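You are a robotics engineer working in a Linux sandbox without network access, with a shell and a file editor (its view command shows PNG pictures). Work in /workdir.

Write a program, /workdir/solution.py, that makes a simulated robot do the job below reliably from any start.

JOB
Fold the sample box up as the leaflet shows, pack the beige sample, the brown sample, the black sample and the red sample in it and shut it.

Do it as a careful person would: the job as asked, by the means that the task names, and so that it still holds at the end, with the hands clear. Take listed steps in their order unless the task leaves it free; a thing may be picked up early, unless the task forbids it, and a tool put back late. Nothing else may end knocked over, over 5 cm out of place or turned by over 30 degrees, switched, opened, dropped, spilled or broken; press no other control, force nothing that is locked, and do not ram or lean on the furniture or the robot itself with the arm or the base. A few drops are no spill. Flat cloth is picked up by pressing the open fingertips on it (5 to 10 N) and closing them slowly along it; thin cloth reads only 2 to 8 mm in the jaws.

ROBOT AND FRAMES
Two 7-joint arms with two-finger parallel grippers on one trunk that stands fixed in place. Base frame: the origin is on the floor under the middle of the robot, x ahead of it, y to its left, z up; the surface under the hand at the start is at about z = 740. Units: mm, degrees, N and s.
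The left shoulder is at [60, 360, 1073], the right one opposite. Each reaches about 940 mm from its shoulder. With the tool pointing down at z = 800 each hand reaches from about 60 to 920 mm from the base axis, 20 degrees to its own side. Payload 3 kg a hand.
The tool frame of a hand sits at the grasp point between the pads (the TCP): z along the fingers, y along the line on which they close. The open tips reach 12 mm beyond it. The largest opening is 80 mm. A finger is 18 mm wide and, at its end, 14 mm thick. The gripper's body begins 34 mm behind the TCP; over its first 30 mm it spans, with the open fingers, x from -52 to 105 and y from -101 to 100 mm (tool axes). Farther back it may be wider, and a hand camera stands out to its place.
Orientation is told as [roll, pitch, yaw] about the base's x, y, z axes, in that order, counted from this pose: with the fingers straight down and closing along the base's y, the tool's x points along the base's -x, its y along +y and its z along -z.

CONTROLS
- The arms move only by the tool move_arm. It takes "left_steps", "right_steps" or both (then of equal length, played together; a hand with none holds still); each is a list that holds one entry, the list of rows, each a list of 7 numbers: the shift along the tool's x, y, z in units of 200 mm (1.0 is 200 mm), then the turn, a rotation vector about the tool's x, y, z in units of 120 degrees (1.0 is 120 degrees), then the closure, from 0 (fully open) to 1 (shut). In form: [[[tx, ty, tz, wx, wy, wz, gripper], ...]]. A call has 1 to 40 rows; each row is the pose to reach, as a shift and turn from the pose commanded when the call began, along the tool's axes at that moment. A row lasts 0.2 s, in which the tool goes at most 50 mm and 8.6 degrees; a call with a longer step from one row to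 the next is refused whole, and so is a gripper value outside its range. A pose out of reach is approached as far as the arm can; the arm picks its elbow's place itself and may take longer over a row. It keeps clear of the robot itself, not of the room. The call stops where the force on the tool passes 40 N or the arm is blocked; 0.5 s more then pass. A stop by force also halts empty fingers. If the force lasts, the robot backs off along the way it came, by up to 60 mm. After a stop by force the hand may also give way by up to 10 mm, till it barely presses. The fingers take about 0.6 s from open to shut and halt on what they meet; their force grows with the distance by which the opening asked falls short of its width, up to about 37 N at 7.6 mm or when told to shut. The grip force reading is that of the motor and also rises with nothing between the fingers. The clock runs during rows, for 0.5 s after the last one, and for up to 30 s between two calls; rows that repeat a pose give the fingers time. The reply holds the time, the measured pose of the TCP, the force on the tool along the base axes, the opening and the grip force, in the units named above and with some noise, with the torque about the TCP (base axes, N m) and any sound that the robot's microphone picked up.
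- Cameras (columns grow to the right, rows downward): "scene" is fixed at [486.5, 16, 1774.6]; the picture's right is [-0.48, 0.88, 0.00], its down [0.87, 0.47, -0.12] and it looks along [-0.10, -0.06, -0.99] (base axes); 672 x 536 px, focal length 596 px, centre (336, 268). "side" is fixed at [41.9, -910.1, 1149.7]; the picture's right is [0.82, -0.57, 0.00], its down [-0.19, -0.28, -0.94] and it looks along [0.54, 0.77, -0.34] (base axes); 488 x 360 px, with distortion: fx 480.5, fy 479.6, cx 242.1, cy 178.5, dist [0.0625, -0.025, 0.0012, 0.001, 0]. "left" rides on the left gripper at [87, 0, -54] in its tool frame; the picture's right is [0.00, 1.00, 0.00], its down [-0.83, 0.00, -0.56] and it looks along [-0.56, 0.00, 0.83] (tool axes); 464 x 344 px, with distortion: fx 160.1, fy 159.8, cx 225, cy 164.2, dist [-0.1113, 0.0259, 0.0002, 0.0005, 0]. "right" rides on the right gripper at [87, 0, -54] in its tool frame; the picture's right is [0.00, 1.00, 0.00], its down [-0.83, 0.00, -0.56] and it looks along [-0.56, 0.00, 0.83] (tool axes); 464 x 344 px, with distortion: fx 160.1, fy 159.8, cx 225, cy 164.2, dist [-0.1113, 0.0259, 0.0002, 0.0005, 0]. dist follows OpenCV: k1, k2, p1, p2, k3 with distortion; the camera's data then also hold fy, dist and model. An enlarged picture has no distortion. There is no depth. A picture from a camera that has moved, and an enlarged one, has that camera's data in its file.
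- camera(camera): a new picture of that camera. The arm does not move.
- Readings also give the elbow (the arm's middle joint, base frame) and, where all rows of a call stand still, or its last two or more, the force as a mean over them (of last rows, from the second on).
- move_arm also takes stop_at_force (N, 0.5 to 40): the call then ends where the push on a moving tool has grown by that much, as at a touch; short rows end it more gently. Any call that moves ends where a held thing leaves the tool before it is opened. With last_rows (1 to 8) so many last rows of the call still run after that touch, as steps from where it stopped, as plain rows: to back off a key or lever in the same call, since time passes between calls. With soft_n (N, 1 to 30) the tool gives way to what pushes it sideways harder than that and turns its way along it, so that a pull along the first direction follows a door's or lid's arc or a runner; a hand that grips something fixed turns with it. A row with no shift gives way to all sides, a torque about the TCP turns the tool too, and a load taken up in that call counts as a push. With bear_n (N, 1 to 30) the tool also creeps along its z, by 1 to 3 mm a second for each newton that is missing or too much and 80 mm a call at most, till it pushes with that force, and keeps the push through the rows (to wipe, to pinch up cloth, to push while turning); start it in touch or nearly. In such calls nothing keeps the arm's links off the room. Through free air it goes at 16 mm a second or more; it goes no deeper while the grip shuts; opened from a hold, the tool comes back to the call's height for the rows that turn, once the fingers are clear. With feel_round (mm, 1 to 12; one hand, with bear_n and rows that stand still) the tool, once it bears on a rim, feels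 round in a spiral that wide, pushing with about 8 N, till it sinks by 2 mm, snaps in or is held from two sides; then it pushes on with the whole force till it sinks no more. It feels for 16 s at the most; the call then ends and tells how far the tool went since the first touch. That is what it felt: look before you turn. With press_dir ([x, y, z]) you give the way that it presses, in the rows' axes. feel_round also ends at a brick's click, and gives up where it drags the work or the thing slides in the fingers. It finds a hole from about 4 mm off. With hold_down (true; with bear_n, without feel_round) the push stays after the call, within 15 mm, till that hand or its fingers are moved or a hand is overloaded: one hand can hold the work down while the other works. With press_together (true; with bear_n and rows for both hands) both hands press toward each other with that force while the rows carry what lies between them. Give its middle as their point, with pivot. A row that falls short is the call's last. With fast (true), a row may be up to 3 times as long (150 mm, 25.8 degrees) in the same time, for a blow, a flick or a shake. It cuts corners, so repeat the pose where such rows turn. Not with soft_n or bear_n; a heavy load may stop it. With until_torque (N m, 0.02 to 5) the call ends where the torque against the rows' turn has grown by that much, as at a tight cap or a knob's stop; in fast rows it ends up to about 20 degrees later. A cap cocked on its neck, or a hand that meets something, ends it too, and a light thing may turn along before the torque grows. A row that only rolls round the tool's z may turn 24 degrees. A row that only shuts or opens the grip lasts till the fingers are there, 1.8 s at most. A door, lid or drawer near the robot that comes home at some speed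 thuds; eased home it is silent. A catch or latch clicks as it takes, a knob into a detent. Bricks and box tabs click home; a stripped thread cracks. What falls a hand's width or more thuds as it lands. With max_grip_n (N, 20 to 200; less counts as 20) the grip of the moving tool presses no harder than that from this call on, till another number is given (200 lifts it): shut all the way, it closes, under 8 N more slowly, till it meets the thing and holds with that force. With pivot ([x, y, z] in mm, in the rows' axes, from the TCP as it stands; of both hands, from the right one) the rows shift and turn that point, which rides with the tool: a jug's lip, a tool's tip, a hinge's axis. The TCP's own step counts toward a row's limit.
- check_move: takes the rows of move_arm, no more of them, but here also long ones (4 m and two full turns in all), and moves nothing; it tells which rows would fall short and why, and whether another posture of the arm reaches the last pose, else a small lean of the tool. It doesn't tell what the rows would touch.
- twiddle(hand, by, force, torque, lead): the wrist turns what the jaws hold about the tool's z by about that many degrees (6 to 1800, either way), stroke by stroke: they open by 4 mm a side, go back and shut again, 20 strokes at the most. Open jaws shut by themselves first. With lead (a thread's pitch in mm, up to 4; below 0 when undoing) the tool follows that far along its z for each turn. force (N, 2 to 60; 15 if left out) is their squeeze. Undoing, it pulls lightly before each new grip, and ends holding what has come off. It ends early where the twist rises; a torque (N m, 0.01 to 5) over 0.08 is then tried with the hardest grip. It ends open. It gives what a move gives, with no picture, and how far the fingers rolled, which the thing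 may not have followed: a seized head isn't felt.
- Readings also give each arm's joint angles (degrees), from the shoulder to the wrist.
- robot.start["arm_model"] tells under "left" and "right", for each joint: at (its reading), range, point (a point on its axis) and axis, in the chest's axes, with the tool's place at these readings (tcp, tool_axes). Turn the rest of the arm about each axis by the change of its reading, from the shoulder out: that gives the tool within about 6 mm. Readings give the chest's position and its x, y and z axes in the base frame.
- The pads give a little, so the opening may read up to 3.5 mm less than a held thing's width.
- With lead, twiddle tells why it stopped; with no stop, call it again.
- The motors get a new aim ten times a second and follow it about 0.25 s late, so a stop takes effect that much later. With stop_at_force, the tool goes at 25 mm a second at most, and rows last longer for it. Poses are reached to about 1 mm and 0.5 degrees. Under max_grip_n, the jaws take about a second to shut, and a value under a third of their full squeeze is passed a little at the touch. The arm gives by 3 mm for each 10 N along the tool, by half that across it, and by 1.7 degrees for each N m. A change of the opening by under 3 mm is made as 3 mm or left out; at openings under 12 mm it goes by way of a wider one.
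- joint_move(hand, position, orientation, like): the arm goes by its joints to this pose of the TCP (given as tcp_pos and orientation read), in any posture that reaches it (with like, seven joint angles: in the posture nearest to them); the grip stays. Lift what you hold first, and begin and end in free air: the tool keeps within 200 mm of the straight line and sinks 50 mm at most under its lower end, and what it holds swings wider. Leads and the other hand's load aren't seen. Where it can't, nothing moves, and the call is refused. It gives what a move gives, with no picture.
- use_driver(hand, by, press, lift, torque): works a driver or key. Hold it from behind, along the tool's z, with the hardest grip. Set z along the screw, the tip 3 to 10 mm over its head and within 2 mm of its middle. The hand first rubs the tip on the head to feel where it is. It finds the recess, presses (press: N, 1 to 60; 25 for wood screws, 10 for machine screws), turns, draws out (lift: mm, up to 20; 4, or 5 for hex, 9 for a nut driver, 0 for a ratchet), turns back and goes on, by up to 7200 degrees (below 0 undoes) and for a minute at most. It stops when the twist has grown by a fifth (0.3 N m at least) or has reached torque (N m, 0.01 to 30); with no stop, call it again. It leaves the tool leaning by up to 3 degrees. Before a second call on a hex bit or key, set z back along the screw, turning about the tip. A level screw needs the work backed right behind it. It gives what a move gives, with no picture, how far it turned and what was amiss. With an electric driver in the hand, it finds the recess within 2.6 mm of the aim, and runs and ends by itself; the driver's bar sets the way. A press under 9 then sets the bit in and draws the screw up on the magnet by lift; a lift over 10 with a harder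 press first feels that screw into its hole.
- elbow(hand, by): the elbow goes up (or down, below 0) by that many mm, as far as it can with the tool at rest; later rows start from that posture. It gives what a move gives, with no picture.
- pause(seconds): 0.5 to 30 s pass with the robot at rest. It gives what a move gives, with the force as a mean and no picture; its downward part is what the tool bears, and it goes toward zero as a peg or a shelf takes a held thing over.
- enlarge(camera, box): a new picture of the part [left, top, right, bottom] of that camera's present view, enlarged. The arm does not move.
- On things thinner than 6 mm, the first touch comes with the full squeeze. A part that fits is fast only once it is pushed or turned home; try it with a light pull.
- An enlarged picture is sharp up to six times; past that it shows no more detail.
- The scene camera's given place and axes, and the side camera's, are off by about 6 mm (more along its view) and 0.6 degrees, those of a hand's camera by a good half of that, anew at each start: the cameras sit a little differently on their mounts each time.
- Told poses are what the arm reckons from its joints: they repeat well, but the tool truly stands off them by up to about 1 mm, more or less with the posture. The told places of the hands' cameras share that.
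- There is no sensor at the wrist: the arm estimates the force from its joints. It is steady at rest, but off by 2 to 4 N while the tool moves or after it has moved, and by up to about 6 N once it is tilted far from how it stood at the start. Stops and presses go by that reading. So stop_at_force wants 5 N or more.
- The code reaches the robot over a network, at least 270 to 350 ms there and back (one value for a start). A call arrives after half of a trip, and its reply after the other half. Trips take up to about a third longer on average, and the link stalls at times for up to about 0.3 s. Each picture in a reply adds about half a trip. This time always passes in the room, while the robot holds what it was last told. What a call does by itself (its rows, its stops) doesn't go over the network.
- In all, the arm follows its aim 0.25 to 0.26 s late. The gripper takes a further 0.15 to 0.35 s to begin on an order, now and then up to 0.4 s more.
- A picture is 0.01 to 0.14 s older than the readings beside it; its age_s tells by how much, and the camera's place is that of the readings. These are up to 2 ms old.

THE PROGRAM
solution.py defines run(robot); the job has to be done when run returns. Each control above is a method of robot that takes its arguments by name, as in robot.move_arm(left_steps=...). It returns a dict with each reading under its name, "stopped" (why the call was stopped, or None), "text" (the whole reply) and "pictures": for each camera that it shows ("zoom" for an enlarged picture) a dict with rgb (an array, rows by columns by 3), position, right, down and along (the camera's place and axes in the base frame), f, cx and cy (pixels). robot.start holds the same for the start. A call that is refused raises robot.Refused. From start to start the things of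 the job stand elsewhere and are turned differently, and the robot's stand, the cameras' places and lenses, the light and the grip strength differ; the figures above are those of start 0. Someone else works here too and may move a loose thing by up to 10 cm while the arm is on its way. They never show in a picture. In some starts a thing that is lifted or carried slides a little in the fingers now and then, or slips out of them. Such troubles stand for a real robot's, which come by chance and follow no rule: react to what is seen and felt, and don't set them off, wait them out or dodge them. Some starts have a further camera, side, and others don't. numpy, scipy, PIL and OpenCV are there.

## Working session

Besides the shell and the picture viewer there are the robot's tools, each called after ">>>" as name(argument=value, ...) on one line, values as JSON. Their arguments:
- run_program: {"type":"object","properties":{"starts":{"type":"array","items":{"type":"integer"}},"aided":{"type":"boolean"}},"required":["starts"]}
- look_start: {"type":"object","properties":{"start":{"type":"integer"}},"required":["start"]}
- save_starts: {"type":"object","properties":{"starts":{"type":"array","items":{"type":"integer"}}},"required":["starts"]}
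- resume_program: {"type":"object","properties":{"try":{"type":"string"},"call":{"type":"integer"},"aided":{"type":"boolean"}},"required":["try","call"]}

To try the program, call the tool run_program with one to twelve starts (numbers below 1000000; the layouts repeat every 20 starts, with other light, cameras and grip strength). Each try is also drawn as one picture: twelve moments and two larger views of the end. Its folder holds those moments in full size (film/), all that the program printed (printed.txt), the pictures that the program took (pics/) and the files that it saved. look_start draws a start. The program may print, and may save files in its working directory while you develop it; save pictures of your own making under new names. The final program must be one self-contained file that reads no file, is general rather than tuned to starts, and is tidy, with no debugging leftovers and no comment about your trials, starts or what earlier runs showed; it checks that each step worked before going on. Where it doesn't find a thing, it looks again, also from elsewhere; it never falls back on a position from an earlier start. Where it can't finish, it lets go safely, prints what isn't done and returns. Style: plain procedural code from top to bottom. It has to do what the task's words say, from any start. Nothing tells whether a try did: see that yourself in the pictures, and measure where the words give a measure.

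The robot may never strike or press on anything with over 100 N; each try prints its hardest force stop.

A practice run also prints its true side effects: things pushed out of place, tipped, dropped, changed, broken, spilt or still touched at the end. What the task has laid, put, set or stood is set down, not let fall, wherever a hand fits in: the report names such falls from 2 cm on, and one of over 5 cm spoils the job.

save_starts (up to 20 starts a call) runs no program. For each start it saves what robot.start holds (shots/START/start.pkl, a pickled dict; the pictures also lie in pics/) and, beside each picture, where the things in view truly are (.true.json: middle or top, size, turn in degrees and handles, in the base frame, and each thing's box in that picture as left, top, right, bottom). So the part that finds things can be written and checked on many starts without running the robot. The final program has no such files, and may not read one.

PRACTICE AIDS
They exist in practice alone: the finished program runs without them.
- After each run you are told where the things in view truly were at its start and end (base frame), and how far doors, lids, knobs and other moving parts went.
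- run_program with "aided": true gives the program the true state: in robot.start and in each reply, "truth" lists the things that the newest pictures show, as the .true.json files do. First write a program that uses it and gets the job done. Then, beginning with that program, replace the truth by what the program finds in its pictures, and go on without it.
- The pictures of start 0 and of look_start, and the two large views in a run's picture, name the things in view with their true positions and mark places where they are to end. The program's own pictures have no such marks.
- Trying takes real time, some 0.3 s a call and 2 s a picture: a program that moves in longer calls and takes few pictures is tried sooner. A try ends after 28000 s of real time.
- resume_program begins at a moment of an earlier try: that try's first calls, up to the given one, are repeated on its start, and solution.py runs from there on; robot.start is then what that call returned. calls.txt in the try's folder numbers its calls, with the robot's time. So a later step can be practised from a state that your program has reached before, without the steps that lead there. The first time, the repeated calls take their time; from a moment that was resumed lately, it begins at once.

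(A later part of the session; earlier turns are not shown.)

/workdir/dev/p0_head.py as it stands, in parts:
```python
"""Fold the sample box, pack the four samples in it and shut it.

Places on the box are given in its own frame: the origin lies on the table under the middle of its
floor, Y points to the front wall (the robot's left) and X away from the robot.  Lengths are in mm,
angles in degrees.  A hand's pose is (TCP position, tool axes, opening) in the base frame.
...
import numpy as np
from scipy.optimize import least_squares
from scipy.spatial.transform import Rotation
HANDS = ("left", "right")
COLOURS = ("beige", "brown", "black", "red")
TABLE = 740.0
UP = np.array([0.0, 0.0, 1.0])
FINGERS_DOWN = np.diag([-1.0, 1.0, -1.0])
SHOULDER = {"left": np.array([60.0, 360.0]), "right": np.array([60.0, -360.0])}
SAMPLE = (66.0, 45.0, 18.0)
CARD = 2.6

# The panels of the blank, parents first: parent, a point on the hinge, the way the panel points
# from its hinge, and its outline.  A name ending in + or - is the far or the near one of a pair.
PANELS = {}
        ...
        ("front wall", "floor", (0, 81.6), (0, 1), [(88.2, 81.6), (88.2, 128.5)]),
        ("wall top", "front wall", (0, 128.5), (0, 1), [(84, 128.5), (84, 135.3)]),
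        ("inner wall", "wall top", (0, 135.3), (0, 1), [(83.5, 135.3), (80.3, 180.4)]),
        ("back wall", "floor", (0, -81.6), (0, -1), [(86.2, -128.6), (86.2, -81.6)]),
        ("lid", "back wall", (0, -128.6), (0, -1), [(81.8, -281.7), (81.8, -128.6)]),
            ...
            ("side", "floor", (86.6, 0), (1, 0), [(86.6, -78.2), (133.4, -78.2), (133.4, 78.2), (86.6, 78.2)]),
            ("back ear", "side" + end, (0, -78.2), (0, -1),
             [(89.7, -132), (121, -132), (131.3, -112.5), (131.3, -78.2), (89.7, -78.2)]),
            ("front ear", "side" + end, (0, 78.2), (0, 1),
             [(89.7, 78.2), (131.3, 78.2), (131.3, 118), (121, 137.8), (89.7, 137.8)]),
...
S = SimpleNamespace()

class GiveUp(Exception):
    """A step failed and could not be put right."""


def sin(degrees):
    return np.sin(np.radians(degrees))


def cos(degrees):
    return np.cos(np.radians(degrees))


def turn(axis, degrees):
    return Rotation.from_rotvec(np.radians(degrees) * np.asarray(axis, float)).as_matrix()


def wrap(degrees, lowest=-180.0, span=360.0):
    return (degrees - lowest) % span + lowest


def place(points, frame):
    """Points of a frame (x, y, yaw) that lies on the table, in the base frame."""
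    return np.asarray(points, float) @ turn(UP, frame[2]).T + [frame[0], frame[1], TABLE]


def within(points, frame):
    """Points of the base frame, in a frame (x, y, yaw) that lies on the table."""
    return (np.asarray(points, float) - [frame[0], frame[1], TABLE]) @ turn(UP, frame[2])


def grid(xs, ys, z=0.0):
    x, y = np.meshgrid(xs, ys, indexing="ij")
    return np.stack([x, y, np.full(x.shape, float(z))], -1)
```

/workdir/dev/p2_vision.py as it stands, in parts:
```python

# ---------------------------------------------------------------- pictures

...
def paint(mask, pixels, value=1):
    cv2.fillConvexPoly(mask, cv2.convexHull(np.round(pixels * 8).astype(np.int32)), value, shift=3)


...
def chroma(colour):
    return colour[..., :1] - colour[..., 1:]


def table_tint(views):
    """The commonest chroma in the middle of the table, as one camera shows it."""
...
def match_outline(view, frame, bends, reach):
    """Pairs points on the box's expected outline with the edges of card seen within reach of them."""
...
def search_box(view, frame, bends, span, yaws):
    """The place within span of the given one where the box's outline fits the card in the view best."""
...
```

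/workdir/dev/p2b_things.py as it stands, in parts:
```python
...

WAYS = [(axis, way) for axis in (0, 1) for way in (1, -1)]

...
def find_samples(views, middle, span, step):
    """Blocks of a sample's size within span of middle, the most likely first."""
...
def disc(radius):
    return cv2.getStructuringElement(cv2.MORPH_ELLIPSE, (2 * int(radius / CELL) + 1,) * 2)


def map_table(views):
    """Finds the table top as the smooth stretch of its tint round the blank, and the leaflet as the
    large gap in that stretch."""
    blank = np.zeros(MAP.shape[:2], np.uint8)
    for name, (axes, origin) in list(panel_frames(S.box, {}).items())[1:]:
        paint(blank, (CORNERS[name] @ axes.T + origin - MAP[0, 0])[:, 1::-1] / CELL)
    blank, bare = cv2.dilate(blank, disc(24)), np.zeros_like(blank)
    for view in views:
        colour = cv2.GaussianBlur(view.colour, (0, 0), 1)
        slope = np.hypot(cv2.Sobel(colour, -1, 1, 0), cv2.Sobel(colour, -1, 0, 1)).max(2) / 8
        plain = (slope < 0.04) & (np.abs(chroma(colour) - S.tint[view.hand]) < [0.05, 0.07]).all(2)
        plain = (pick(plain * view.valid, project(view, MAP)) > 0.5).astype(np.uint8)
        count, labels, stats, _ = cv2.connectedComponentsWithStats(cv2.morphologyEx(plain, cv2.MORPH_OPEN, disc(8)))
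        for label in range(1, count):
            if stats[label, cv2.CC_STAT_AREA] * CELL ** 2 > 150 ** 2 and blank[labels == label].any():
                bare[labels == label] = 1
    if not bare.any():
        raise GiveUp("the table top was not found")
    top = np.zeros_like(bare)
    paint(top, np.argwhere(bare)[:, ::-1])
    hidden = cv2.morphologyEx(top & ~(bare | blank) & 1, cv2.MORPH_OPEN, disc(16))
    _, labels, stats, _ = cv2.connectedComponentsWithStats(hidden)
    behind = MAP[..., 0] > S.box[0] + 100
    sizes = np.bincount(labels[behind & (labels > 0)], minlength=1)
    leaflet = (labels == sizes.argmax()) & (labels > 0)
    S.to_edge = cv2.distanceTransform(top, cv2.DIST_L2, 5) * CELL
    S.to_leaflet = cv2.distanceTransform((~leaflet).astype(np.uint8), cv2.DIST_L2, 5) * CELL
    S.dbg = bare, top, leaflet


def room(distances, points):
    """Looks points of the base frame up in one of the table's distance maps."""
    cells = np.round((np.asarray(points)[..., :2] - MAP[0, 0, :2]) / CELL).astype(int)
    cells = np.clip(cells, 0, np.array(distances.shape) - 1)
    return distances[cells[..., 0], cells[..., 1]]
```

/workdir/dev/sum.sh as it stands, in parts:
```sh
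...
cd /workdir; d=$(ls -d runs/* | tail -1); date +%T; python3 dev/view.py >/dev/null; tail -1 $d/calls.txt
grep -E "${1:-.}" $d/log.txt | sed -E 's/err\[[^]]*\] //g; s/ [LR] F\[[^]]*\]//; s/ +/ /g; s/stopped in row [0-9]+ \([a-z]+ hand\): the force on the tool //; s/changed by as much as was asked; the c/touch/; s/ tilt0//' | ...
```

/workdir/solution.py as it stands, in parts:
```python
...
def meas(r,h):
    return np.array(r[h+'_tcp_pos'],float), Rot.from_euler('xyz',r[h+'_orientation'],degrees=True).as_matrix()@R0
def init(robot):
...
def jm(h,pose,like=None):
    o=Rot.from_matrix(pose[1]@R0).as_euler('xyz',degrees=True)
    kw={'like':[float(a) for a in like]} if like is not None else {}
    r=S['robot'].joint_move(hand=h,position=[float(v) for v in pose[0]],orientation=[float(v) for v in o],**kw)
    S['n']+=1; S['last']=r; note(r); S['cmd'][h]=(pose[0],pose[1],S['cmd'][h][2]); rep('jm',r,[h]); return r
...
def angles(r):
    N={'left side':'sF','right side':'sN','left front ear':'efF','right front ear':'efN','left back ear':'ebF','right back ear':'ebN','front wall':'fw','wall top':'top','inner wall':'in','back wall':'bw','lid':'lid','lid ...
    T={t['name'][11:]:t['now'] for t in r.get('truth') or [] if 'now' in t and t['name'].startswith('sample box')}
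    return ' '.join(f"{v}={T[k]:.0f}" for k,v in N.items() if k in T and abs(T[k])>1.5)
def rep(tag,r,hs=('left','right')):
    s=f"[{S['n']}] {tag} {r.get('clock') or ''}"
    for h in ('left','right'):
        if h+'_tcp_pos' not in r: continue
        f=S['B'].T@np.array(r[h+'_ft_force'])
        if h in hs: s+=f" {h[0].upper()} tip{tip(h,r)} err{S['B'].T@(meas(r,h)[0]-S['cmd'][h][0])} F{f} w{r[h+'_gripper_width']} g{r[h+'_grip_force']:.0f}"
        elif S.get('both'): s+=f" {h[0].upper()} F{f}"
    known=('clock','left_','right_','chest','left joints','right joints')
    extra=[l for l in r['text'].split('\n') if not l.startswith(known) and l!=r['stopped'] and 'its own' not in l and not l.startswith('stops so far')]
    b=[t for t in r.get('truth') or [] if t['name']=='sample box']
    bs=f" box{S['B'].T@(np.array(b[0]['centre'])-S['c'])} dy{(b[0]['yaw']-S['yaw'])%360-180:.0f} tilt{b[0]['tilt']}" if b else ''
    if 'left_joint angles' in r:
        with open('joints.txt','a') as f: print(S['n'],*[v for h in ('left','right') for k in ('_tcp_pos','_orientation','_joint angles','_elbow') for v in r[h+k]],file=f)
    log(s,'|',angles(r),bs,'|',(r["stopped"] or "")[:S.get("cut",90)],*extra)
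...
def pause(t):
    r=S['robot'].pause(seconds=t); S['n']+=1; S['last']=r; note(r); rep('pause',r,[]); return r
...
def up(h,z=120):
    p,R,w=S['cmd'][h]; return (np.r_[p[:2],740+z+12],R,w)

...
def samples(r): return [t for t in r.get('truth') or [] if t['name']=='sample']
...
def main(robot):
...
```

```bash
cd /workdir && python3 - <<'E'
import pickle
for s in (1,3,5,11,12,19):
    D=pickle.load(open(f'runs/045_start{s}/data.pkl','rb')); C=[]
    for d in D:
        for t in d[5]:
            if t['name']=='sample' and t['centre'] not in C: C.append(t['centre'])
    print(s,len(C))
E
cat dev/view.py; sed -E 's/err\[[^]]*\] //g; s/ +/ /g' runs/035_start18/log.txt | cut -c1-150 | head -6;  sed -E 's/err\[[^]]*\] //g; s/ +/ /g' runs/033_start18/log.txt | cut -c1-150 | grep -v shot
```

```text
1 4
3 4
5 4
11 4
12 4
19 4
import sys,glob,os
from PIL import Image, ImageDraw
d=sorted(glob.glob('/workdir/runs/*'))[-1] if len(sys.argv)<2 or sys.argv[1]=='-' else glob.glob(f'/workdir/runs/{sys.argv[1]}*')[0]
fs=sorted(glob.glob(d+'/v[0-9]*.png'))
if len(sys.argv)>2: fs=eval('fs['+sys.argv[2]+']')
n=len(fs)
if not n: print(d); sys.exit()
n=len(fs); c=min(n,4 if n>6 else 3); W,H=(488,360)
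M=Image.new('RGB',(W*c,H*((n+c-1)//c)))
for i,f in enumerate(fs):
    im=Image.open(f).convert('RGB').resize((W,H),Image.LANCZOS); ImageDraw.Draw(im).text((4,4),os.path.basename(f),fill='yellow',stroke_width=1,stroke_fill='black'); M.paste(im,((i%c)*W,(i//c)*H))
M.save('/tmp/v.png'); print(d,n)
[1] c1 276.2 L tip[52.9 66.5 16. ] F[ 0.9 -3. 1. ] w34.6 g1 R F[-1. -1.6 28.6] | sF=90 sN=90 efN=91 ebF=85 ebN=84 fw=90 top=98 in=45 box[0. 0. 1.] dy0
[2] c2 278.2 L tip[52.7 69. 9.8] F[ 0.2 -1.4 0.3] w30.6 g1 R F[-1.2 -1.8 28.6] | sF=90 sN=90 efN=90 ebF=85 ebN=84 fw=90 top=98 in=54 box[0. 0. 1.] dy0
[3] c3 281.0 L tip[52.8 78.1 10.8] F[-0.5 8.4 4.6] w9.0 g24 R F[-0.4 -2.3 28.6] | sF=88 sN=89 efN=90 ebF=85 ebN=84 fw=90 top=69 in=111 box[0. 0. 1.] d
[4] c4 283.3 L tip[52.8 78.2 10.8] F[-0.4 -1.4 3.3] w9.0 g24 R F[-0.4 -2.2 28.5] | sF=88 sN=89 efN=90 ebF=85 ebN=84 fw=90 top=70 in=110 box[0. 0. 1.] 
[5] c5 285.4 L tip[52.7 78.4 10.8] F[ 1.8 -3.1 -4.2] w9.0 g23 R F[-0.7 -2.1 29. ] | sF=88 sN=89 efN=90 ebF=85 ebN=84 fw=90 top=70 in=110 box[0. 0. 1.]
[6] c6 288.1 L tip[50.9 78.3 10.7] F[ 0.6 -8.3 -6.8] w10.8 g24 R F[-0.5 -0.1 28.1] | sF=88 sN=88 efN=90 ebF=85 ebN=84 fw=90 top=69 in=111 box[-1. 1. 1
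[1] behind 260.8 L tip[ 58. 163.2 57.5] F[-0.4 3.1 -0.6] w69.8 g0 R F[-1.2 -1.6 28.6] | sF=83 sN=85 efF=84 ebF=85 ebN=84 fw=54 top=21 in=3 box[0. 0. 1
[2] roll0 263.2 L tip[ 57.7 113.4 58.2] F[1. 2.3 3.6] w70.2 g0 R F[-1.2 -1.9 28.7] | sF=82 efF=88 efN=88 ebF=85 ebN=84 fw=82 top=36 in=10 box[0. 0. 1.
[3] roll1 264.9 L tip[58.1 97.8 45.9] F[1.8 2. 6.1] w70.6 g1 R F[-1.2 -1.6 28.7] | sF=83 efF=93 efN=91 ebF=85 ebN=84 fw=87 top=56 in=13 box[0. 0. 1.] 
[6] roll2 267.8 L tip[58.7 82.5 40.8] F[-1. 6.1 5.9] w69.8 g0 R F[-0.9 -1.5 28.3] | sF=84 efF=99 efN=101 ebF=85 ebN=84 fw=91 top=61 in=24 box[0. 0. 1.
[7] roll2b 270.2 L tip[58.2 69.6 44.6] F[0.5 1.5 2.3] w43.9 g0 R F[-1. -1.6 28.6] | sF=86 efF=97 efN=97 ebF=85 ebN=84 fw=91 top=70 in=18 box[0. 0. 1.]
[9] roll3 272.4 L tip[57.1 65. 35.9] F[-0.8 0.5 2.4] w44.3 g1 R F[-1.2 -1.4 28.9] | sF=88 efF=94 efN=94 ebF=85 ebN=84 fw=90 top=81 in=29 box[0. 0. 1.]
[10] roll4 274.0 L tip[56.5 63.9 26.2] F[-0.8 -1. 0.7] w44.3 g1 R F[-1. -2.1 28.9] | sF=90 efF=93 efN=93 ebF=85 ebN=84 fw=91 top=97 in=29 box[0. 0. 1.
```

```bash
cd /workdir && python3 - <<'E'
s=open('dev/p0_head.py').read()
s=s.replace('''class GiveUp(Exception):
    """A step failed and could not be put right."""
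''','''class Hitch(Exception):
    """A step went wrong; it may be tried again."""


class GiveUp(Exception):
    """A step failed and could not be put right."""
''').replace("import least_squares","import least_squares, linear_sum_assignment")
open('dev/p0_head.py','w').write(s)
E
cat > dev/p1_motion.py <<'E'


# ---------------------------------------------------------------- moving the hands

def lean(yaw, to_front=0.0, to_far=0.0):
    """A hand that points down, turned by yaw (at 0 it closes along Y, its camera toward -X), with its
    wrist leaning toward +Y and toward +X."""
    return turn([1, 0, 0], -to_front) @ turn([0, 1, 0], to_far) @ turn(UP, yaw)


def at(tip, attitude, opening=0.0, frame=None):
    """The pose that has the middle of the fingertips at a point of the box's frame, or of another."""
    frame = S.box if frame is None else frame
    axes = turn(UP, frame[2]) @ attitude @ FINGERS_DOWN
    return place(tip, frame) - 12 * axes[:, 2], axes, opening


def measured(hand, reading=None):
    reading = reading or S.reading
    axes = Rotation.from_euler("xyz", reading[hand + "_orientation"], degrees=True).as_matrix() @ FINGERS_DOWN
    return np.array(reading[hand + "_tcp_pos"], float), axes, reading[hand + "_gripper_width"]


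def tip_of(hand):
    position, axes, _ = measured(hand)
    return within(position + 12 * axes[:, 2], S.box)


def width(hand):
    return S.reading[hand + "_gripper_width"]


def force(hand):
    return np.array(S.reading[hand + "_ft_force"], float)


def aim_where_it_is(hand):
    S.aim[hand] = (*measured(hand)[:2], S.aim[hand][2])


def shifted(hand, by=(0, 0, 0), opening=None):
    position, axes, now = S.aim[hand]
    return position + by, axes, now if opening is None else opening


def raised(hand, height, opening=None):
    """The hand's pose, lifted till its tips are at least that high."""
    return shifted(hand, UP * max(0.0, TABLE + height + 12 - S.aim[hand][0][2]), opening)


def turn_between(a, b):
    return Rotation.from_matrix(a[1].T @ b[1]).as_rotvec(degrees=True)


def move(step=45.0, rest=0, may_stop=False, options=None, **ways):
    """Takes each named hand through its poses, in rows of at most step mm, and keeps it at the last one
    for rest rows.  Returns why the robot stopped, if it did; a stop that wasn't asked for is a hitch."""
    options = options or {}
    ways = {hand: [S.aim[hand], *(way if isinstance(way, list) else [way])] for hand, way in ways.items()}
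    rows = {hand: [] for hand in ways}
    for leg in range(1, max(map(len, ways.values()))):
        ends = {hand: (way[min(leg, len(way)) - 1], way[min(leg, len(way) - 1)]) for hand, way in ways.items()}
        count = int(np.ceil(max(max(np.linalg.norm(b[0] - a[0]) / step, np.linalg.norm(turn_between(a, b)) / 8, 1)
                                for a, b in ends.values())))
        for hand, (a, b) in ends.items():
            rows[hand] += [(a[0] + (b[0] - a[0]) * share, a[1] @ turn(turn_between(a, b), share),
                            a[2] + (b[2] - a[2]) * share) for share in np.arange(1, count + 1) / count]
    for hand in ways:
        rows[hand] += rows[hand][-1:] * rest
        S.holds.pop(hand, None)
    for first in range(0, len(rows[hand]), 40):
        steps = {hand + "_steps": [[[*map(float, (row[0] - S.aim[hand][0]) @ S.aim[hand][1] / 200),
                                     *map(float, turn_between(S.aim[hand], row) / 120),
                                     float(np.clip(1 - row[2] / 80, 0, 1))] for row in rows[hand][first:first + 40]]]
                 for hand in ways}
        S.reading = S.robot.move_arm(**steps, **options)
        stopped = S.reading["stopped"]
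        for hand in ways:
            S.aim[hand] = rows[hand][first:first + 40][-1]
            if stopped or "bear_n" in options:
                aim_where_it_is(hand)
        if stopped:
            break
    if stopped and "passed its limit" in stopped:
        for hand in HANDS:
            aim_where_it_is(hand)
        for hand, spot in list(S.holds.items()):
            press_down(hand, spot)
    if stopped and not may_stop:
        raise Hitch(stopped)
    return stopped


def feel(newtons, step, **ways):
    """A move that ends at a touch; tells whether it did."""
    return bool(move(step, may_stop=True, options={"stop_at_force": newtons}, **ways))


def settle(hand, way, step=45.0):
    """A move that ends at rest in free air, where the reading can correct the aim."""
    move(step, rest=2, **{hand: way})
    aim_where_it_is(hand)


def wait(seconds):
    S.reading = S.robot.pause(seconds=seconds)


def set_opening(hand, opening):
    move(**{hand: shifted(hand, opening=opening)})


def swing(hand, pose):
    """Goes to a pose in free air by the joints, into the posture with the elbow a little outward."""
    position, axes, opening = pose
    mirror = -1 if hand == "left" else 1
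    out = position[:2] - SHOULDER[hand]
    bearing = mirror * np.degrees(np.arctan2(out[1], out[0]))
    yaw = wrap(mirror * np.degrees(np.arctan2(-axes[1, 0], -axes[0, 0])), -110)
    posture = [bearing - 24, 35, 35, 120, -24, 35, bearing - yaw + 21]
    try:
        S.reading = S.robot.joint_move(
            hand=hand, position=[float(v) for v in position], like=[float(v) for v in posture],
            orientation=Rotation.from_matrix(axes @ FINGERS_DOWN).as_euler("xyz", degrees=True).tolist())
    except S.robot.Refused as refusal:
        raise Hitch(str(refusal))
    aim_where_it_is(hand)
    if S.reading["stopped"]:
        raise Hitch(S.reading["stopped"])
    if abs(opening - S.aim[hand][2]) > 1:
        set_opening(hand, opening)


def press_down(hand, spot, ease=(0, 0, 0)):
    """Bears on the card and keeps that push while the other hand works."""
    down = (-UP @ S.aim[hand][1]).tolist()
    move(rest=3, options={"bear_n": HOLD_FORCE, "hold_down": True, "press_dir": down}, **{hand: shifted(hand, ease)})
    S.holds[hand] = spot


def withdraw(hand):
    """Takes a hand off the work and to its waiting place on its own side."""
    if 2 < width(hand) < 25 and S.aim[hand][2] < 1:
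        set_opening(hand, 34)
    if tip_of(hand)[2] < 100:
        move(rest=1, may_stop=True, **{hand: shifted(hand, -40 * S.aim[hand][1][:, 2])})
        aim_where_it_is(hand)
    position, axes, opening = raised(hand, 130)
    waiting = place([0, 270 if hand == "left" else -370, position[2] - TABLE], S.box)
    move(may_stop=True, **{hand: [(position, axes, opening), (waiting, axes, opening)]})
    aim_where_it_is(hand)


def attempt(what, step, *arguments, tries=3):
    """Runs a step till it works, clearing the hands after each hitch."""
    for _ in range(tries):
        try:
            return step(*arguments)
        except Hitch as hitch:
            print(f"{what}: {hitch}")
            for hand in sorted(HANDS, key=lambda hand: hand in S.holds):
                withdraw(hand)
    raise GiveUp(f"could not {what}")
E
python3 - <<'E'
s=open('/workdir/dev/p0_head.py').read()
s=s.replace("CARD = 2.6\n","CARD = 2.6\nHOLD_FORCE = 28.0\nBASE = (0.0, 0.0, 0.0)\n")
open('/workdir/dev/p0_head.py','w').write(s)
s=open('/workdir/dev/p2_vision.py').read()
s+='''

def likeliest_bend(view, name, angles):
    """The angle of one panel at which most of the expected outline is really seen."""
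    def support(angle):
        matches, expected = match_outline(view, S.box, {**S.bends, name: angle}, 2)
        return 2 * sum(len(match[1]) for match in matches) - expected - 0.05 * abs(angle - S.bends[name])
    return max(angles, key=support)


def locate(hand, unsure=()):
    """Looks where the box and its springy panels are now; the unsure ones may stand at any angle."""
    view = look(hand)
    fit = fit_box([view], S.box, S.bends, S.springy)
    if fit.share < 0.75:
        found = search_box(view, S.box, S.bends, 130, S.box[2] + np.arange(-39, 40, 3))
        other = fit_box([view], found, S.bends, S.springy)
        if other.hits > 1.2 * fit.hits:
            fit = other
    if fit.hits < 25 or fit.share < 0.35:
        raise Hitch("the box was not seen clearly")
    S.box, S.bends = fit.frame, fit.bends
    if unsure:
        for name in unsure:
            S.bends[name] = likeliest_bend(view, name, np.arange(0.0, 110.0, 3))
        fit = fit_box([view], S.box, S.bends, S.springy, reaches=(3, 2))
        S.box, S.bends = fit.frame, fit.bends
    return view
'''
open('/workdir/dev/p2_vision.py','w').write(s)
s=open('/workdir/dev/p2b_things.py').read()
s=s.replace("paint(top, np.argwhere(bare)[:, ::-1])","paint(top, np.argwhere(cv2.morphologyEx(bare, cv2.MORPH_OPEN, disc(24)))[:, ::-1])")
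s=s.replace("(np.abs(chroma(colour) - S.tint[view.hand]) < [0.05, 0.07]).all(2)","(np.abs(cv2.blur(chroma(colour), (3, 3)) - S.tint[view.hand]) < [0.055, 0.08]).all(2)")
s=s.replace("    S.dbg = bare, top, leaflet\n","")
s+='''

def see_samples(views, middle, span, step):
    """Notes where the samples that aren't packed yet lie, as far as the views show; returns their colours."""
    found = [sample for sample in find_samples(views, middle, span, step)
             if sample.score > 0.15 and room(S.to_edge, sample.frame) > 0 and room(S.to_leaflet, sample.frame) > 0]
    wanted = [colour for colour in COLOURS if colour not in S.packed]
    costs = np.full((len(wanted), len(found) + len(wanted)), 12.0)
    for i, colour in enumerate(wanted):
        brightness, redness, spread = LOOKS[colour]
        for j, sample in enumerate(found):
            moved = np.linalg.norm(sample.frame[:2] - S.samples[colour][:2]) if colour in S.samples else 0
            costs[i, j] = (((sample.colour[0] - brightness) / 0.35) ** 2 + min(moved / 30, 2) + 0.8 / sample.score
                           + ((np.sqrt(max(sample.colour[1], 0)) - redness) / spread) ** 2 - 2)
            if any(np.linalg.norm(sample.frame[:2] - S.samples[other][:2]) < 20 for other in S.packed):
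                costs[i, j] = 99
    seen = {wanted[i]: found[j].frame for i, j in zip(*linear_sum_assignment(costs)) if j < len(found)}
    S.samples.update(seen)
    return set(seen)
'''
s=s.replace("WAYS = [","""# Each sample's top against the table: its log brightness, the root of its redness, and the spread of that.
LOOKS = {"beige": (0.2, 0.33, 0.07), "brown": (-0.45, 0.44, 0.08), "black": (-0.5, 0.11, 0.1), "red": (-0.45, 0.85, 0.17)}
WAYS = [""")
open('/workdir/dev/p2b_things.py','w').write(s)
E
cat > dev/p3_job.py <<'E'


# ---------------------------------------------------------------- getting ready

def survey():
    """Finds the blank and the table from high up, with both hands' cameras."""
    views = []
    for x, tilt in ((620, 0), (470, 20)):
        move(rest=2, left=at([x, 200, 335], lean(0, 0, tilt), 80, BASE),
             right=at([x, -200, 335], lean(0, 0, tilt), 80, BASE))
        views += [look(hand) for hand in HANDS]
    S.tint = {hand: table_tint([view for view in views if view.hand == hand]) for hand in HANDS}
    fits = [fit_box([view], search_box(view, (520, -150, 0), {}, 300, np.arange(-60, 61, 3)), {}) for view in views]
    fit = max(fits, key=lambda fit: fit.hits)
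    if fit.hits < 60:
        raise Hitch("the blank was not seen")
    S.box = fit.frame
    return views


def calibrate_cameras():
    """Looks at the blank with the hands turned several ways, which shows how the cameras sit."""
    x, y = np.clip(S.box[0], 450, 640), np.clip(S.box[1], -230, -60)
    views = []
    for yaw, left_yaw in ((90, -90), (180, 0)):
        swing("right", at([x, y - 110, 200], lean(yaw), 80, BASE))
        swing("left", at([x, y + 210, 200], lean(left_yaw), 80, BASE))
        views += [look(hand) for hand in HANDS]
    start = fit_box(views[-1:], search_box(views[-1], S.box, {}, 130, S.box[2] + np.arange(-39, 40, 3)), {})
    fit = fit_box(views, start.frame, {}, cameras=HANDS, reaches=(12, 7, 4, 2, 2))
    if fit.share < 0.7:
        S.camera_error = {hand: np.zeros(6) for hand in HANDS}
        raise Hitch("the views of the blank do not agree")
    S.box = fit.frame


def look_for_samples(wanted, views=()):
    """Looks from one place after another till the wanted samples are seen."""
    missing = set(wanted) - (see_samples(views, (570, 110), 400, 2) if views else set())
    for x, y, yaw in ((580, 200, 0), (480, 160, -180), (580, 260, -90), (680, 120, 0), (560, -40, 0), (440, 0, -180)):
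        if not missing:
            return
        move(left=raised("left", 290))
        swing("left", at([x, y, 290], lean(yaw), 80, BASE))
        missing -= see_samples([look("left")], (x, y), 330, 2)
    if missing:
        raise GiveUp(f"could not find the {' and '.join(sorted(missing))} sample")


def work_place():
    """The box's place for folding: square, between the arms, on the table and clear of the leaflet."""
    hands_reach = [(232, -90, 0), (232, -20, 0), (215, -270, 0), (215, -200, 0), (195, 130, 0), (140, 190, 0)]
    chosen = None
    for x in range(350, 670, 5):
        frame = np.array([x, WORK_Y, 0.0])
        if chosen is not None and room(S.to_leaflet, place(hands_reach, frame)).min() < 8:
            break
        chosen = frame
        if x >= WORK_X and room(S.to_edge, frame) > 170 or x >= 600 and room(S.to_edge, frame) > 115:
            break
    return chosen


def rectangle_gap(points, frame, low, high):
    """How far points of the base frame lie outside a rectangle that is given in another frame."""
    local = within(points, frame)[..., :2]
    beyond = np.maximum(np.subtract(low, local), local - high)
    return np.linalg.norm(np.maximum(beyond, 0), axis=-1) + np.minimum(beyond.max(-1), 0)


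def out_of_the_way(points):
    """By how much samples at these points keep clear of the blank's way, the folding and the leaflet."""
    gaps = [rectangle_gap(points, S.box + share * (S.work - S.box), (-140, -325), (140, 190)) - 55
            for share in np.linspace(0, 1, 9)]
    gaps += [rectangle_gap(points, S.work, (-180, -360), (180, 240)) - 45, room(S.to_leaflet, points) - 120,
             740 - np.linalg.norm(points[..., :2] - SHOULDER["left"], axis=-1)]
    return np.min(gaps, axis=0)


def best_grip(colour, lengthwise_only):
    """The grip on a sample that leaves the hand most room: (frame, lean, opening, sample's width, room)."""
    x, y, yaw = S.samples[colour]
    half = np.array(SAMPLE[:2]) / 2
    out = np.array([x, y]) - SHOULDER["left"]
    grips = []
    for quarter in (90, 270) if lengthwise_only else (0, 90, 180, 270):
        frame = np.array([x, y, wrap(yaw + quarter, -225)])
        span = SAMPLE[0] if quarter % 180 else SAMPLE[1]
        opening = min(80, span + 20)
        outward = out @ [cos(frame[2]), sin(frame[2])] / np.linalg.norm(out)
        tilt = 0.0
        if np.linalg.norm(out) > 760:
            tilt = -18.0 if outward > 0 else 30.0
        fingers = place([(u, s * (opening / 2 + v), 0) for u in (-10, 0, 10) for v in (0, 15) for s in (1, -1)], frame)
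        body = place([(u + tilt, v, 0) for u, v in ((-106, 0), (55, 0), (-32, -103), (32, -103), (-32, 103), (32, 103))],
                     frame)
        gaps = [rectangle_gap(fingers, other, -half, half).min() for name, other in S.samples.items() if name != colour]
        gaps += [room(S.to_leaflet, body).min() - 5, 785 - np.linalg.norm(out) + 207 * abs(sin(tilt) * outward), 15]
        grips.append((min(gaps) - abs(frame[2] + 45) / 40, (frame, tilt, opening, span, min(gaps))))
    return max(grips, key=lambda grip: grip[0])[1]


def take(colour, lengthwise_only):
    """Picks a sample up with the left hand and returns the grip, or None if the fingers have no room."""
    travel = 120 if room(S.to_leaflet, S.samples[colour]) > 170 else 290
    move(left=raised("left", travel))
    for count in range(6):
        frame, tilt, opening, span, gap = best_grip(colour, lengthwise_only)
        if gap < 2 and lengthwise_only:
            return None
        if count == 0 or abs(frame[2] - last[2]) > 30:
            move(left=raised("left", travel))
            swing("left", at([0, 0, travel], lean(0, 0, tilt), opening, frame))
        last = frame
        settle("left", at([0, 0, 40 if count else 90], lean(0, 0, tilt), opening, frame))
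        before = S.samples[colour]
        if colour not in see_samples([look("left")], frame[:2], 160, 1):
            look_for_samples([colour])
        elif count and np.linalg.norm(S.samples[colour][:2] - before[:2]) < 4:
            break
    frame, tilt, opening, span, gap = best_grip(colour, lengthwise_only)
    if abs(frame[2] - last[2]) > 30:
        raise Hitch(f"the {colour} sample lies otherwise than it did")
    low = GRIP_HEIGHT + 9 * abs(sin(tilt))
    move(left=at([0, 0, 30], lean(0, 0, tilt), opening, frame))
    if not lower(at([0, 0, low], lean(0, 0, tilt), opening, frame)):
        raise Hitch(f"the fingers came down on something at the {colour} sample")
    set_opening("left", 0)
    if abs(width("left") - span + 1) > 4:
        set_opening("left", 80)
        raise Hitch(f"the {colour} sample is not between the fingers")
    return frame, tilt, opening, span


def lower(pose):
    """Lowers the left hand till it touches something; tells whether it came within 3 mm of the pose."""
    for _ in range(4):
        before = measured("left")[0][2]
        if not feel(7, 5, left=pose) or measured("left")[0][2] - pose[0][2] < 3:
            return True
        if before - measured("left")[0][2] < 1:
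            break
    return False


def carry(way, span):
    """Carries the held sample along a way; if it is lost, the fingers open and that is a hitch."""
    stopped = move(25, rest=1, may_stop=True, left=way)
    if abs(width("left") - span + 1) > 5:
        set_opening("left", 80)
        raise Hitch("the sample slipped out of the fingers")
    return stopped


def park(colour):
    """Moves a sample to the nearest free spot that is out of the way."""
    frame, tilt, opening, span = take(colour, False)
    spots = grid(np.arange(300, 820, 10), np.arange(100, 480, 10), TABLE).reshape(-1, 3)
    margins = [out_of_the_way(spots), room(S.to_edge, spots) - 55,
               np.linalg.norm(spots[:, :2] - SHOULDER["left"], axis=1) - 380]
    margins += [np.linalg.norm(spots[:, :2] - other[:2], axis=1) - 100 for name, other in S.samples.items()
                if name != colour]
    value = np.minimum(np.min(margins, axis=0), 10) - np.linalg.norm(spots[:, :2] - frame[:2], axis=1) / 50
    spot = np.array([*spots[value.argmax(), :2], frame[2]])
    low = GRIP_HEIGHT + 9 * abs(sin(tilt))
    carry([at([0, 0, low + 25], lean(0, 0, tilt), 0, where) for where in (frame, spot)], span)
    lower(at([0, 0, low - 1], lean(0, 0, tilt), 0, spot))
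    set_opening("left", opening)
    S.samples[colour] = np.array([*spot[:2], S.samples[colour][2]])
    move(left=raised("left", 60))


def clear_the_way():
    """Parks the samples that lie in the way, those first that the fingers have most room at."""
    for _ in range(8):
        in_the_way = [colour for colour, frame in S.samples.items() if out_of_the_way(np.array([*frame[:2], TABLE])) < -8]
        if not in_the_way:
            return
        colour = max(in_the_way, key=lambda colour: min(best_grip(colour, False)[4], 8) + S.samples[colour][1] / 100)
        attempt(f"move the {colour} sample aside", park, colour)


def slide_blank():
    """Slides the blank to the work place under a fingertip of each hand."""
    def pads(frame, height):
        poses = {}
        for hand, y, outward in (("left", 110, 12), ("right", -200, -12)):
            far = np.linalg.norm(place([0, y, 0], start)[:2] - SHOULDER[hand]) > 690
            poses[hand] = at([0, y, height], turn(UP, -frame[2]) @ lean(0, outward, -15 if far else 15), 0, frame)
        return poses

    start = S.box
    move(**{hand: raised(hand, 110) for hand in HANDS})
    for hand in ("right", "left"):
        swing(hand, pads(start, 110)[hand])
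    for _ in range(6):
        locate("right")
        off = S.work - S.box
        if abs(off[0]) < 6 and abs(off[1]) < 10 and abs(off[2]) < 2:
            return
        start = S.box
        move(rest=1, **pads(start, 14))
        move(4, **pads(start, 3.5))
        count = int((np.linalg.norm(off[:2]) + 3.5 * abs(off[2])) / 25) + 2
        way = [pads(start + off * share, 6.5) for share in np.arange(1, count + 1) / count]
        move(rest=1, may_stop=True, options={"bear_n": 12}, **{hand: [poses[hand] for poses in way] for hand in HANDS})
        S.box = S.work.copy()
        move(rest=1, **{hand: raised(hand, 110) for hand in HANDS})
        for hand in HANDS:
            aim_where_it_is(hand)
    raise Hitch("the blank does not follow the fingers")


# ---------------------------------------------------------------- folding

# Where a hand holds the card down: the hand, its place, its attitude and its opening.
ON_FRONT = ("left", (0, 95), (0, 0, 10), 80)
ON_BACK = ("right", (0, -100), (180, 0, -10), 80)
ON_LID = ("left", (0, -165), (-90, 15, 0), 0)


def hold_down(spot):
    """Has one hand press on the flat card, unless it does so already."""
    hand, point, attitude, opening = spot
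    if S.holds.get(hand) == spot:
        return
    for other in sorted(HANDS, key=lambda other: other in S.holds):
        withdraw(other)
    swing(hand, at([*point, 120], lean(*attitude), opening))
    locate(hand)
    settle(hand, [at([*point, height], lean(*attitude), opening) for height in (70, 9.5)])
    before = force(hand)
    move(3, may_stop=True, **{hand: at([*point, 4 - 0.3 * HOLD_FORCE], lean(*attitude), opening)})
    press_down(hand, spot)
    sideways = (force(hand) - before) * [1, 1, 0]
    if np.linalg.norm(sideways) > 3:
        press_down(hand, spot, 0.3 * sideways)


def locate_held(hand, unsure=()):
    """Locates the box and checks that the other hand still holds it where it should."""
    locate(hand, unsure)
    for holder, (_, point, _, _) in S.holds.items():
        if np.linalg.norm(tip_of(holder)[:2] - point) > 9:
            raise Hitch("the card has moved under the holding hand")


def touch_table(hand, pose_at):
    """The height at which the fingertips meet the table, felt for along pose_at(height)."""
    settle(hand, [pose_at(height) for height in (70, 10, 4)])
    for _ in range(3):
        if not feel(5, 0.7, **{hand: pose_at(-2.5)}):
            break
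        touch = (measured(hand)[0] - pose_at(0)[0])[2]
        if touch < 2:
            return touch
    return 0.3


def crease(name, along, attitude, top, seconds, least, attitude_over=None):
    """Folds a panel with the back of the right hand's closed fingers: lifts it by its edge, gets under
    it, bends it over to top and waits there, so that it stays up at least that far."""
    _, hinge, way, outline = PANELS[name]
    way = np.array([*way, 0.0])
    root = np.array([*hinge, 0.0]) + along * (1 - np.abs(way) - UP)
    depth = max((np.array([*corner, 0.0]) - root) @ way for corner in outline)
    attitude_over = attitude if attitude_over is None else attitude_over
    table = 0.0

    def finger(out, height, attitude=attitude):
        back = attitude[:, 1] * np.sign(attitude[:, 1] @ way)
        return at(root + out * way + (height + table) * UP + 14 * back, attitude)

    def arc(radius, angles, attitude=attitude):
        return [finger(radius * cos(angle), radius * sin(angle), attitude) for angle in angles]

    swing("right", finger(-14, 110))
    locate_held("right", [name] if name in S.springy else ())
    for extra in (0, 4, 8):
        if S.bends[name] >= least:
            return
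        table = touch_table("right", lambda height: finger(depth + 7, height - table))
        if S.bends[name] < 12:
            move(6, rest=1, right=[finger(depth + out, 0.3) for out in (7, 0, -3, -6)]
                 + arc(depth - 7, (10, 20, 30, 40, 48)))
            move(10, rest=1, right=[finger(depth + 4, 0.65 * depth), finger(depth + 4, 2.3)])
        S.springy.add(name)
        S.bends[name] = 85.0
        if feel(14, 6, right=[finger(depth * cos(angle) - 4.2, max(1.7, depth * (sin(angle) - 0.25)))
                              for angle in (15, 22, 31, 40, 50, 62, 75)]):
            raise Hitch("the finger did not get under the panel")
        move(8, rest=1, right=arc(0.765 * depth, np.linspace(90, top + extra, 6), attitude_over))
        wait(seconds)
        move(15, right=arc(0.765 * depth, [110], attitude_over) + [finger(22, 0.78 * depth), finger(22, 75)])
        settle("right", finger(-14, 110))
        locate_held("right", [name])
    if S.bends[name] < least:
        raise Hitch("the panel does not stay up")


def fold_side(end):
    hold_down(ON_FRONT)
    crease("side" + end, -55, lean(90, -5), 154, 8, 79)
    S.springy |= {"back ear" + end, "front ear" + end}


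def fold_ear(hand, name):
    """Swings an ear in between the sides with the pad of the outer finger."""
    hold_down(ON_FRONT if hand == "right" else ON_BACK)
    across, along = (1 if name.endswith("+") else -1), (1 if hand == "left" else -1)

    def pad(inward, out, height, tilt=0):
        return at([across * (68.6 - inward), along * (78.2 + out), height], lean(-90 * along, 5 * along, across * tilt), 36)

    swing(hand, pad(20, 50, 110))
    locate_held(hand)
    settle(hand, [pad(-22, 44, 80, 6), pad(-22, 44, 13, 6)])
    move(8, **{hand: [pad(36 * sin(angle) - 5, 36 * cos(angle) + 10, 13, 6) for angle in (-10, 5, 20, 35, 50)]
               + [pad(32, 24, 17, 3), pad(43, 10, 22)]})
    move(10, rest=6, **{hand: [pad(10 + 36 * sin(angle), 10 + 36 * cos(angle), 22) for angle in np.linspace(105, 155, 4)]})
    move(15, **{hand: [pad(44, 0, 22), pad(44, 8, 80)]})
    settle(hand, pad(68, 20, 110))
    S.bends[name] = 84.0
    locate_held(hand, [name])
    if S.bends[name] < 45:
        raise Hitch("the ear still stands out")


def straighten_sides():
    """Nudges both sides upright, so that the ears lie low enough for the front wall to roll over them."""
    for across in (-1, 1):
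        def pad(out, height):
            return at([across * (70 + out), 52, height], lean(-90, 8), 36)
        move(left=[pad(24, 80), pad(24, 33)])
        move(6, rest=2, left=pad(0, 33))
        move(15, left=[pad(14, 33), pad(14, 80)])


def finger_edge(y, height, tilt, opening, x, to_far, back=0):
    """The left hand across the front wall, with the tip of its rear finger at y and height: the pad's
    corner, or with back=14 the back's."""
    reach = back + opening / 2
    return at([x, y + reach * cos(tilt), height - reach * sin(tilt)], lean(0, tilt, to_far), opening)


def raise_front_wall():
    """Lifts the front strip by its edge, hooks the front finger behind it and stands the wall up."""
    hold_down(ON_BACK)
    swing("left", at([45, 170, 110], lean(0, 0, 6)))
    locate_held("left", ["front wall"] if "front wall" in S.springy else ())
    hinge, depth, table = 81.6, 102.2, 0.0

    def finger(out, height):
        return finger_edge(hinge + out, height + table, 0, 0, 45, 6, back=14)

    def hook(out, height, x=45, to_far=0):
        return at([x, hinge + out - 40 * cos(20), height + table + 40 * sin(20)], lean(0, 20, to_far), 80)

    if S.bends["front wall"] < 25:
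        table = touch_table("left", lambda height: finger(depth + 7, height))
        move(8, rest=5, left=[finger(depth + out, 0.3) for out in (7, 0, -3, -6)]
             + [finger((depth - 7 - angle / 4) * cos(angle), (depth - 7 - angle / 4) * sin(angle))
                for angle in (6, 12, 20, 28, 36)])
        move(20, rest=1, left=[finger(depth + 10, 60), hook(depth + 8, 60), hook(depth + 8, 6)])
        S.springy |= {"front wall", "wall top"}
        S.bends.update({"front wall": 40.0, "wall top": 19.0, "inner wall": 3.0})
        move(8, rest=15, left=[hook(96, 7), hook(82, 18), hook(66, 42), hook(42, 62, 52, 5), hook(14, 68, 58, 10),
                               hook(0, 70, 58, 10)])
        settle("left", [hook(45, 66, 58, 10), hook(75, 66, 58, 10), hook(75, 130, 58, 10)], 15)
        locate_held("left", ["front wall"])
    if S.bends["front wall"] < 25:
        raise Hitch("the front wall still lies flat")


def lock_front_wall():
    """Rolls the inner wall over the ears, pinches it against the front wall and presses its tabs home."""
    if not S.pinched:
        raise_front_wall()
        move(20, rest=1, left=[finger_edge(y, z, 25, 70, 58, 10, back=14) for y, z in ((150, 125), (150, 70), (118, 78))])
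        move(8, rest=1, left=[finger_edge(y, z, 25, 70, 58, 10, back=14) for y, z in ((90, 84), (68, 78), (53, 64))]
             + [finger_edge(48, 53, 25, 70, 58, 10)])
        move(3, rest=3, left=finger_edge(48, 53, 25, 44, 58, 10))
        move(5, rest=1, left=[finger_edge(43, 40, 12, 44, 58, 10), finger_edge(42, 25, 0, 44, 58, 10)])
        move(3, rest=2, left=[finger_edge(50, 16, 0, 34, 52, 5), finger_edge(54, 10, 0, 30, 52, 5)])
        move(3, rest=8, left=at([52, 73, 10], lean(0, 0, 5)))
        move(2, rest=4, left=at([52, 78, 10], lean(0, 0, 5)))
        if not 6 < width("left") < 12.5:
            raise Hitch(f"the front wall is {width('left'):.0f} mm thick between the fingers")
        set_opening("left", 34)
        move(left=raised("left", 75))
        S.pinched = True
        S.springy -= {"front wall", "wall top", "side+", "side-", "front ear+", "front ear-"}
        S.bends.update({"front wall": 89.5, "wall top": 84.0, "inner wall": 95.0, "side+": 89.5, "side-": 89.5,
                        "front ear+": 90.0, "front ear-": 90.0})
    else:
        hold_down(ON_BACK)
        swing("left", at([40, 78, 110], lean(0, 0, 10)))
    clicks = 0
    for x in (40, -40, 0):
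        settle("left", [at([x, 78, 75], lean(0, 0, 10)), at([x, 78, 55], lean(0, 0, 10))])
        feel(20, 2, left=at([x, 78, 38], lean(0, 0, 10)))
        clicks += S.reading["text"].count("click")
        move(left=raised("left", 75))
        if clicks >= 2:
            return
    print("the front wall is pressed home, but its tabs were not both heard to click")


def fold_wing(end):
    hold_down(ON_LID)
    crease("wing" + end, -240, lean(90, -8), 156, 6, 86)


def fold_flap():
    """The flap is folded less far, so that it will spring against the inner wall and keep the lid shut."""
    hold_down(ON_LID)
    move(right=[raised("right", 110), at([50, -330, 110], lean(90, -8))])
    crease("flap", 50, lean(180, 0, 5), 134, 4, 68, lean(180, -10, 5))


def on_lid(wall, lid, radius, outside=CARD / 2):
    """Y and height of a point of the lid, with the back wall and the lid bent by these angles."""
    both = wall + lid
    return (-81.6 - 47 * cos(wall) - radius * cos(both) - outside * sin(both),
            CARD / 2 + 47 * sin(wall) + radius * sin(both) - outside * cos(both))


def from_behind(y, height, tilt):
    """The right hand's closed fingers, leaning back, with the front corner of their tips at y and height."""
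    return at([0, y - 9 * cos(tilt), height - 9 * sin(tilt)], lean(90, -tilt))


def from_front(y, height, tilt):
    """The left hand's closed fingers, leaning forward, with the rear corner of their tips at y and height."""
    return at([0, y + 9 * cos(tilt), height - 9 * sin(tilt)], lean(-90, tilt))


def behind_lid(steps):
    return [from_behind(*on_lid(wall, lid, radius), tilt) for wall, lid, radius, tilt in steps]


def raise_back_wall():
    """With the left hand holding the tray by its far side, lifts the lid by its flap, then gets behind it
    and pushes the back wall upright, so that both stay up at a slant."""
    def at_flap(wall, lid, tilt, opening=0, back=13):
        y, height = on_lid(wall, lid, 153.1, 0)
        return at([0, y + back * sin(tilt), height + back * cos(tilt)], lean(180, tilt), opening)

    for hand in ("right", "left"):
        withdraw(hand)
    swing("left", at([40, 50, 130], lean(-90, 10), 30))
    locate("left", ["back wall"] if "back wall" in S.springy else ())
    settle("left", [at([87, 50, height], lean(-90, 30), 30) for height in (100, 32)])
    set_opening("left", 0)
    if not 1.2 < width("left") < 6:
        raise Hitch("the side wall is not between the fingers")
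    if S.bends["back wall"] < 12:
        swing("right", at_flap(0, 0, -18, 40, 110))
        settle("right", at_flap(0, 0, -18, 40))
        set_opening("right", 0)
        if not 1.2 < width("right") < 6:
            raise Hitch("the flap is not between the fingers")
        S.springy |= {"back wall", "lid"}
        move(20, rest=10, right=[at_flap(0.72 * both, 0.28 * both, min(45, both - 16)) for both in range(10, 81, 10)])
        move(25, rest=1, right=[at_flap(0.8 * both, 0.2 * both, min(45, both - 14)) for both in range(70, 19, -10)])
        set_opening("right", 50)
        move(25, right=[at_flap(16, 4, 6, 50, 70), at_flap(16, 4, 6, 0, 90), at([0, -330, 150], lean(135))])
    swing("right", from_behind(-320, 130, 40))
    settle("right", from_behind(-300, 52, 40), 30)
    way = [(16, 4, 140, 40), (26, 8, 135, 40), (38, 12, 130, 40), (50, 15, 125, 40), (62, 18, 115, 40),
           (74, 20, 85, 40), (88, 22, 50, 40)]
    move(12, rest=25, right=behind_lid(way))
    move(25, right=behind_lid([(70, 18, 85, 40), (55, 14, 115, 40), (38, 10, 130, 40)])
         + [from_behind(-290, 100, 40), from_behind(-330, 150, 25)])
    S.bends.update({"back wall": 41.0, "lid": 4.0})
    set_opening("left", 30)
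    move(left=at([87, 50, 100], lean(-90, 30), 30))
    settle("left", at([0, 40, 170], lean(-90), 80))
    locate("left", ["back wall"])
    if S.bends["back wall"] + S.bends["lid"] < 30:
        raise Hitch("the lid has sunk back")


# ---------------------------------------------------------------- packing and shutting

# Where each sample goes in the tray, with the hand's yaw: three side by side and one across behind them.
SLOTS = {"beige": (-51, 7, 0), "brown": (0, 7, 0), "black": (51, 7, 0), "red": (0, -52, -90)}


def pack(colour):
    """Takes a sample by its ends and sets it down in its slot."""
    while (grip := take(colour, True)) is None:
        park(colour)
    frame, tilt, _, span = grip
    x, y, yaw = SLOTS[colour]
    attitude = lean(yaw, 0, 0)
    carry([at([0, 0, 30], lean(0, 0, tilt), 0, frame), at([x, 170, 30], attitude), at([x, 150, 64], attitude),
           at([x, y, 64], attitude)], span)
    locate("left")
    for nudge in ((0, 0), (0, -3), (0, 3), (3, 0), (-3, 0)):
        settle("left", at([x + nudge[0], y + nudge[1], 60], attitude))
        lower(at([x + nudge[0], y + nudge[1], CARD + GRIP_HEIGHT - 1], attitude))
        if tip_of("left")[2] < CARD + GRIP_HEIGHT + 10:
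            break
    else:
        raise GiveUp(f"the {colour} sample finds no room in the box")
    if abs(width("left") - span + 1) > 5:
        set_opening("left", 80)
        raise Hitch("the sample slipped out of the fingers")
    S.samples[colour] = np.array([*place(tip_of("left"), S.box)[:2], S.box[2] + yaw + 90])
    set_opening("left", 73)
    S.packed.append(colour)
    move(left=raised("left", 110))


def shut_lid():
    """The right hand swings the lid over; the left steadies the tray, then tucks the flap inside."""
    swing("left", at([0, 60, 190], lean(-90)))
    locate("left", ["back wall"])
    settle("left", [from_front(75, 95, 35), from_front(75, 62, 35)])
    move(2, rest=1, left=from_front(75, 49, 35))
    swing("right", from_behind(-320, 140, 35))
    move(right=from_behind(-260, 110, 35))
    move(10, rest=1, right=behind_lid([(40, 6, 132, 35), (55, 10, 132, 32), (70, 15, 130, 28), (84, 24, 128, 25),
                                       (89, 38, 125, 25), (89, 48, 115, 25), (89, 58, 102, 25), (89, 63, 95, 25)]))
    move(10, left=[from_front(88, 62, 35), from_front(105, 80, 25)])
    move(8, rest=1, right=behind_lid([(89, 68, 90, 25)]))
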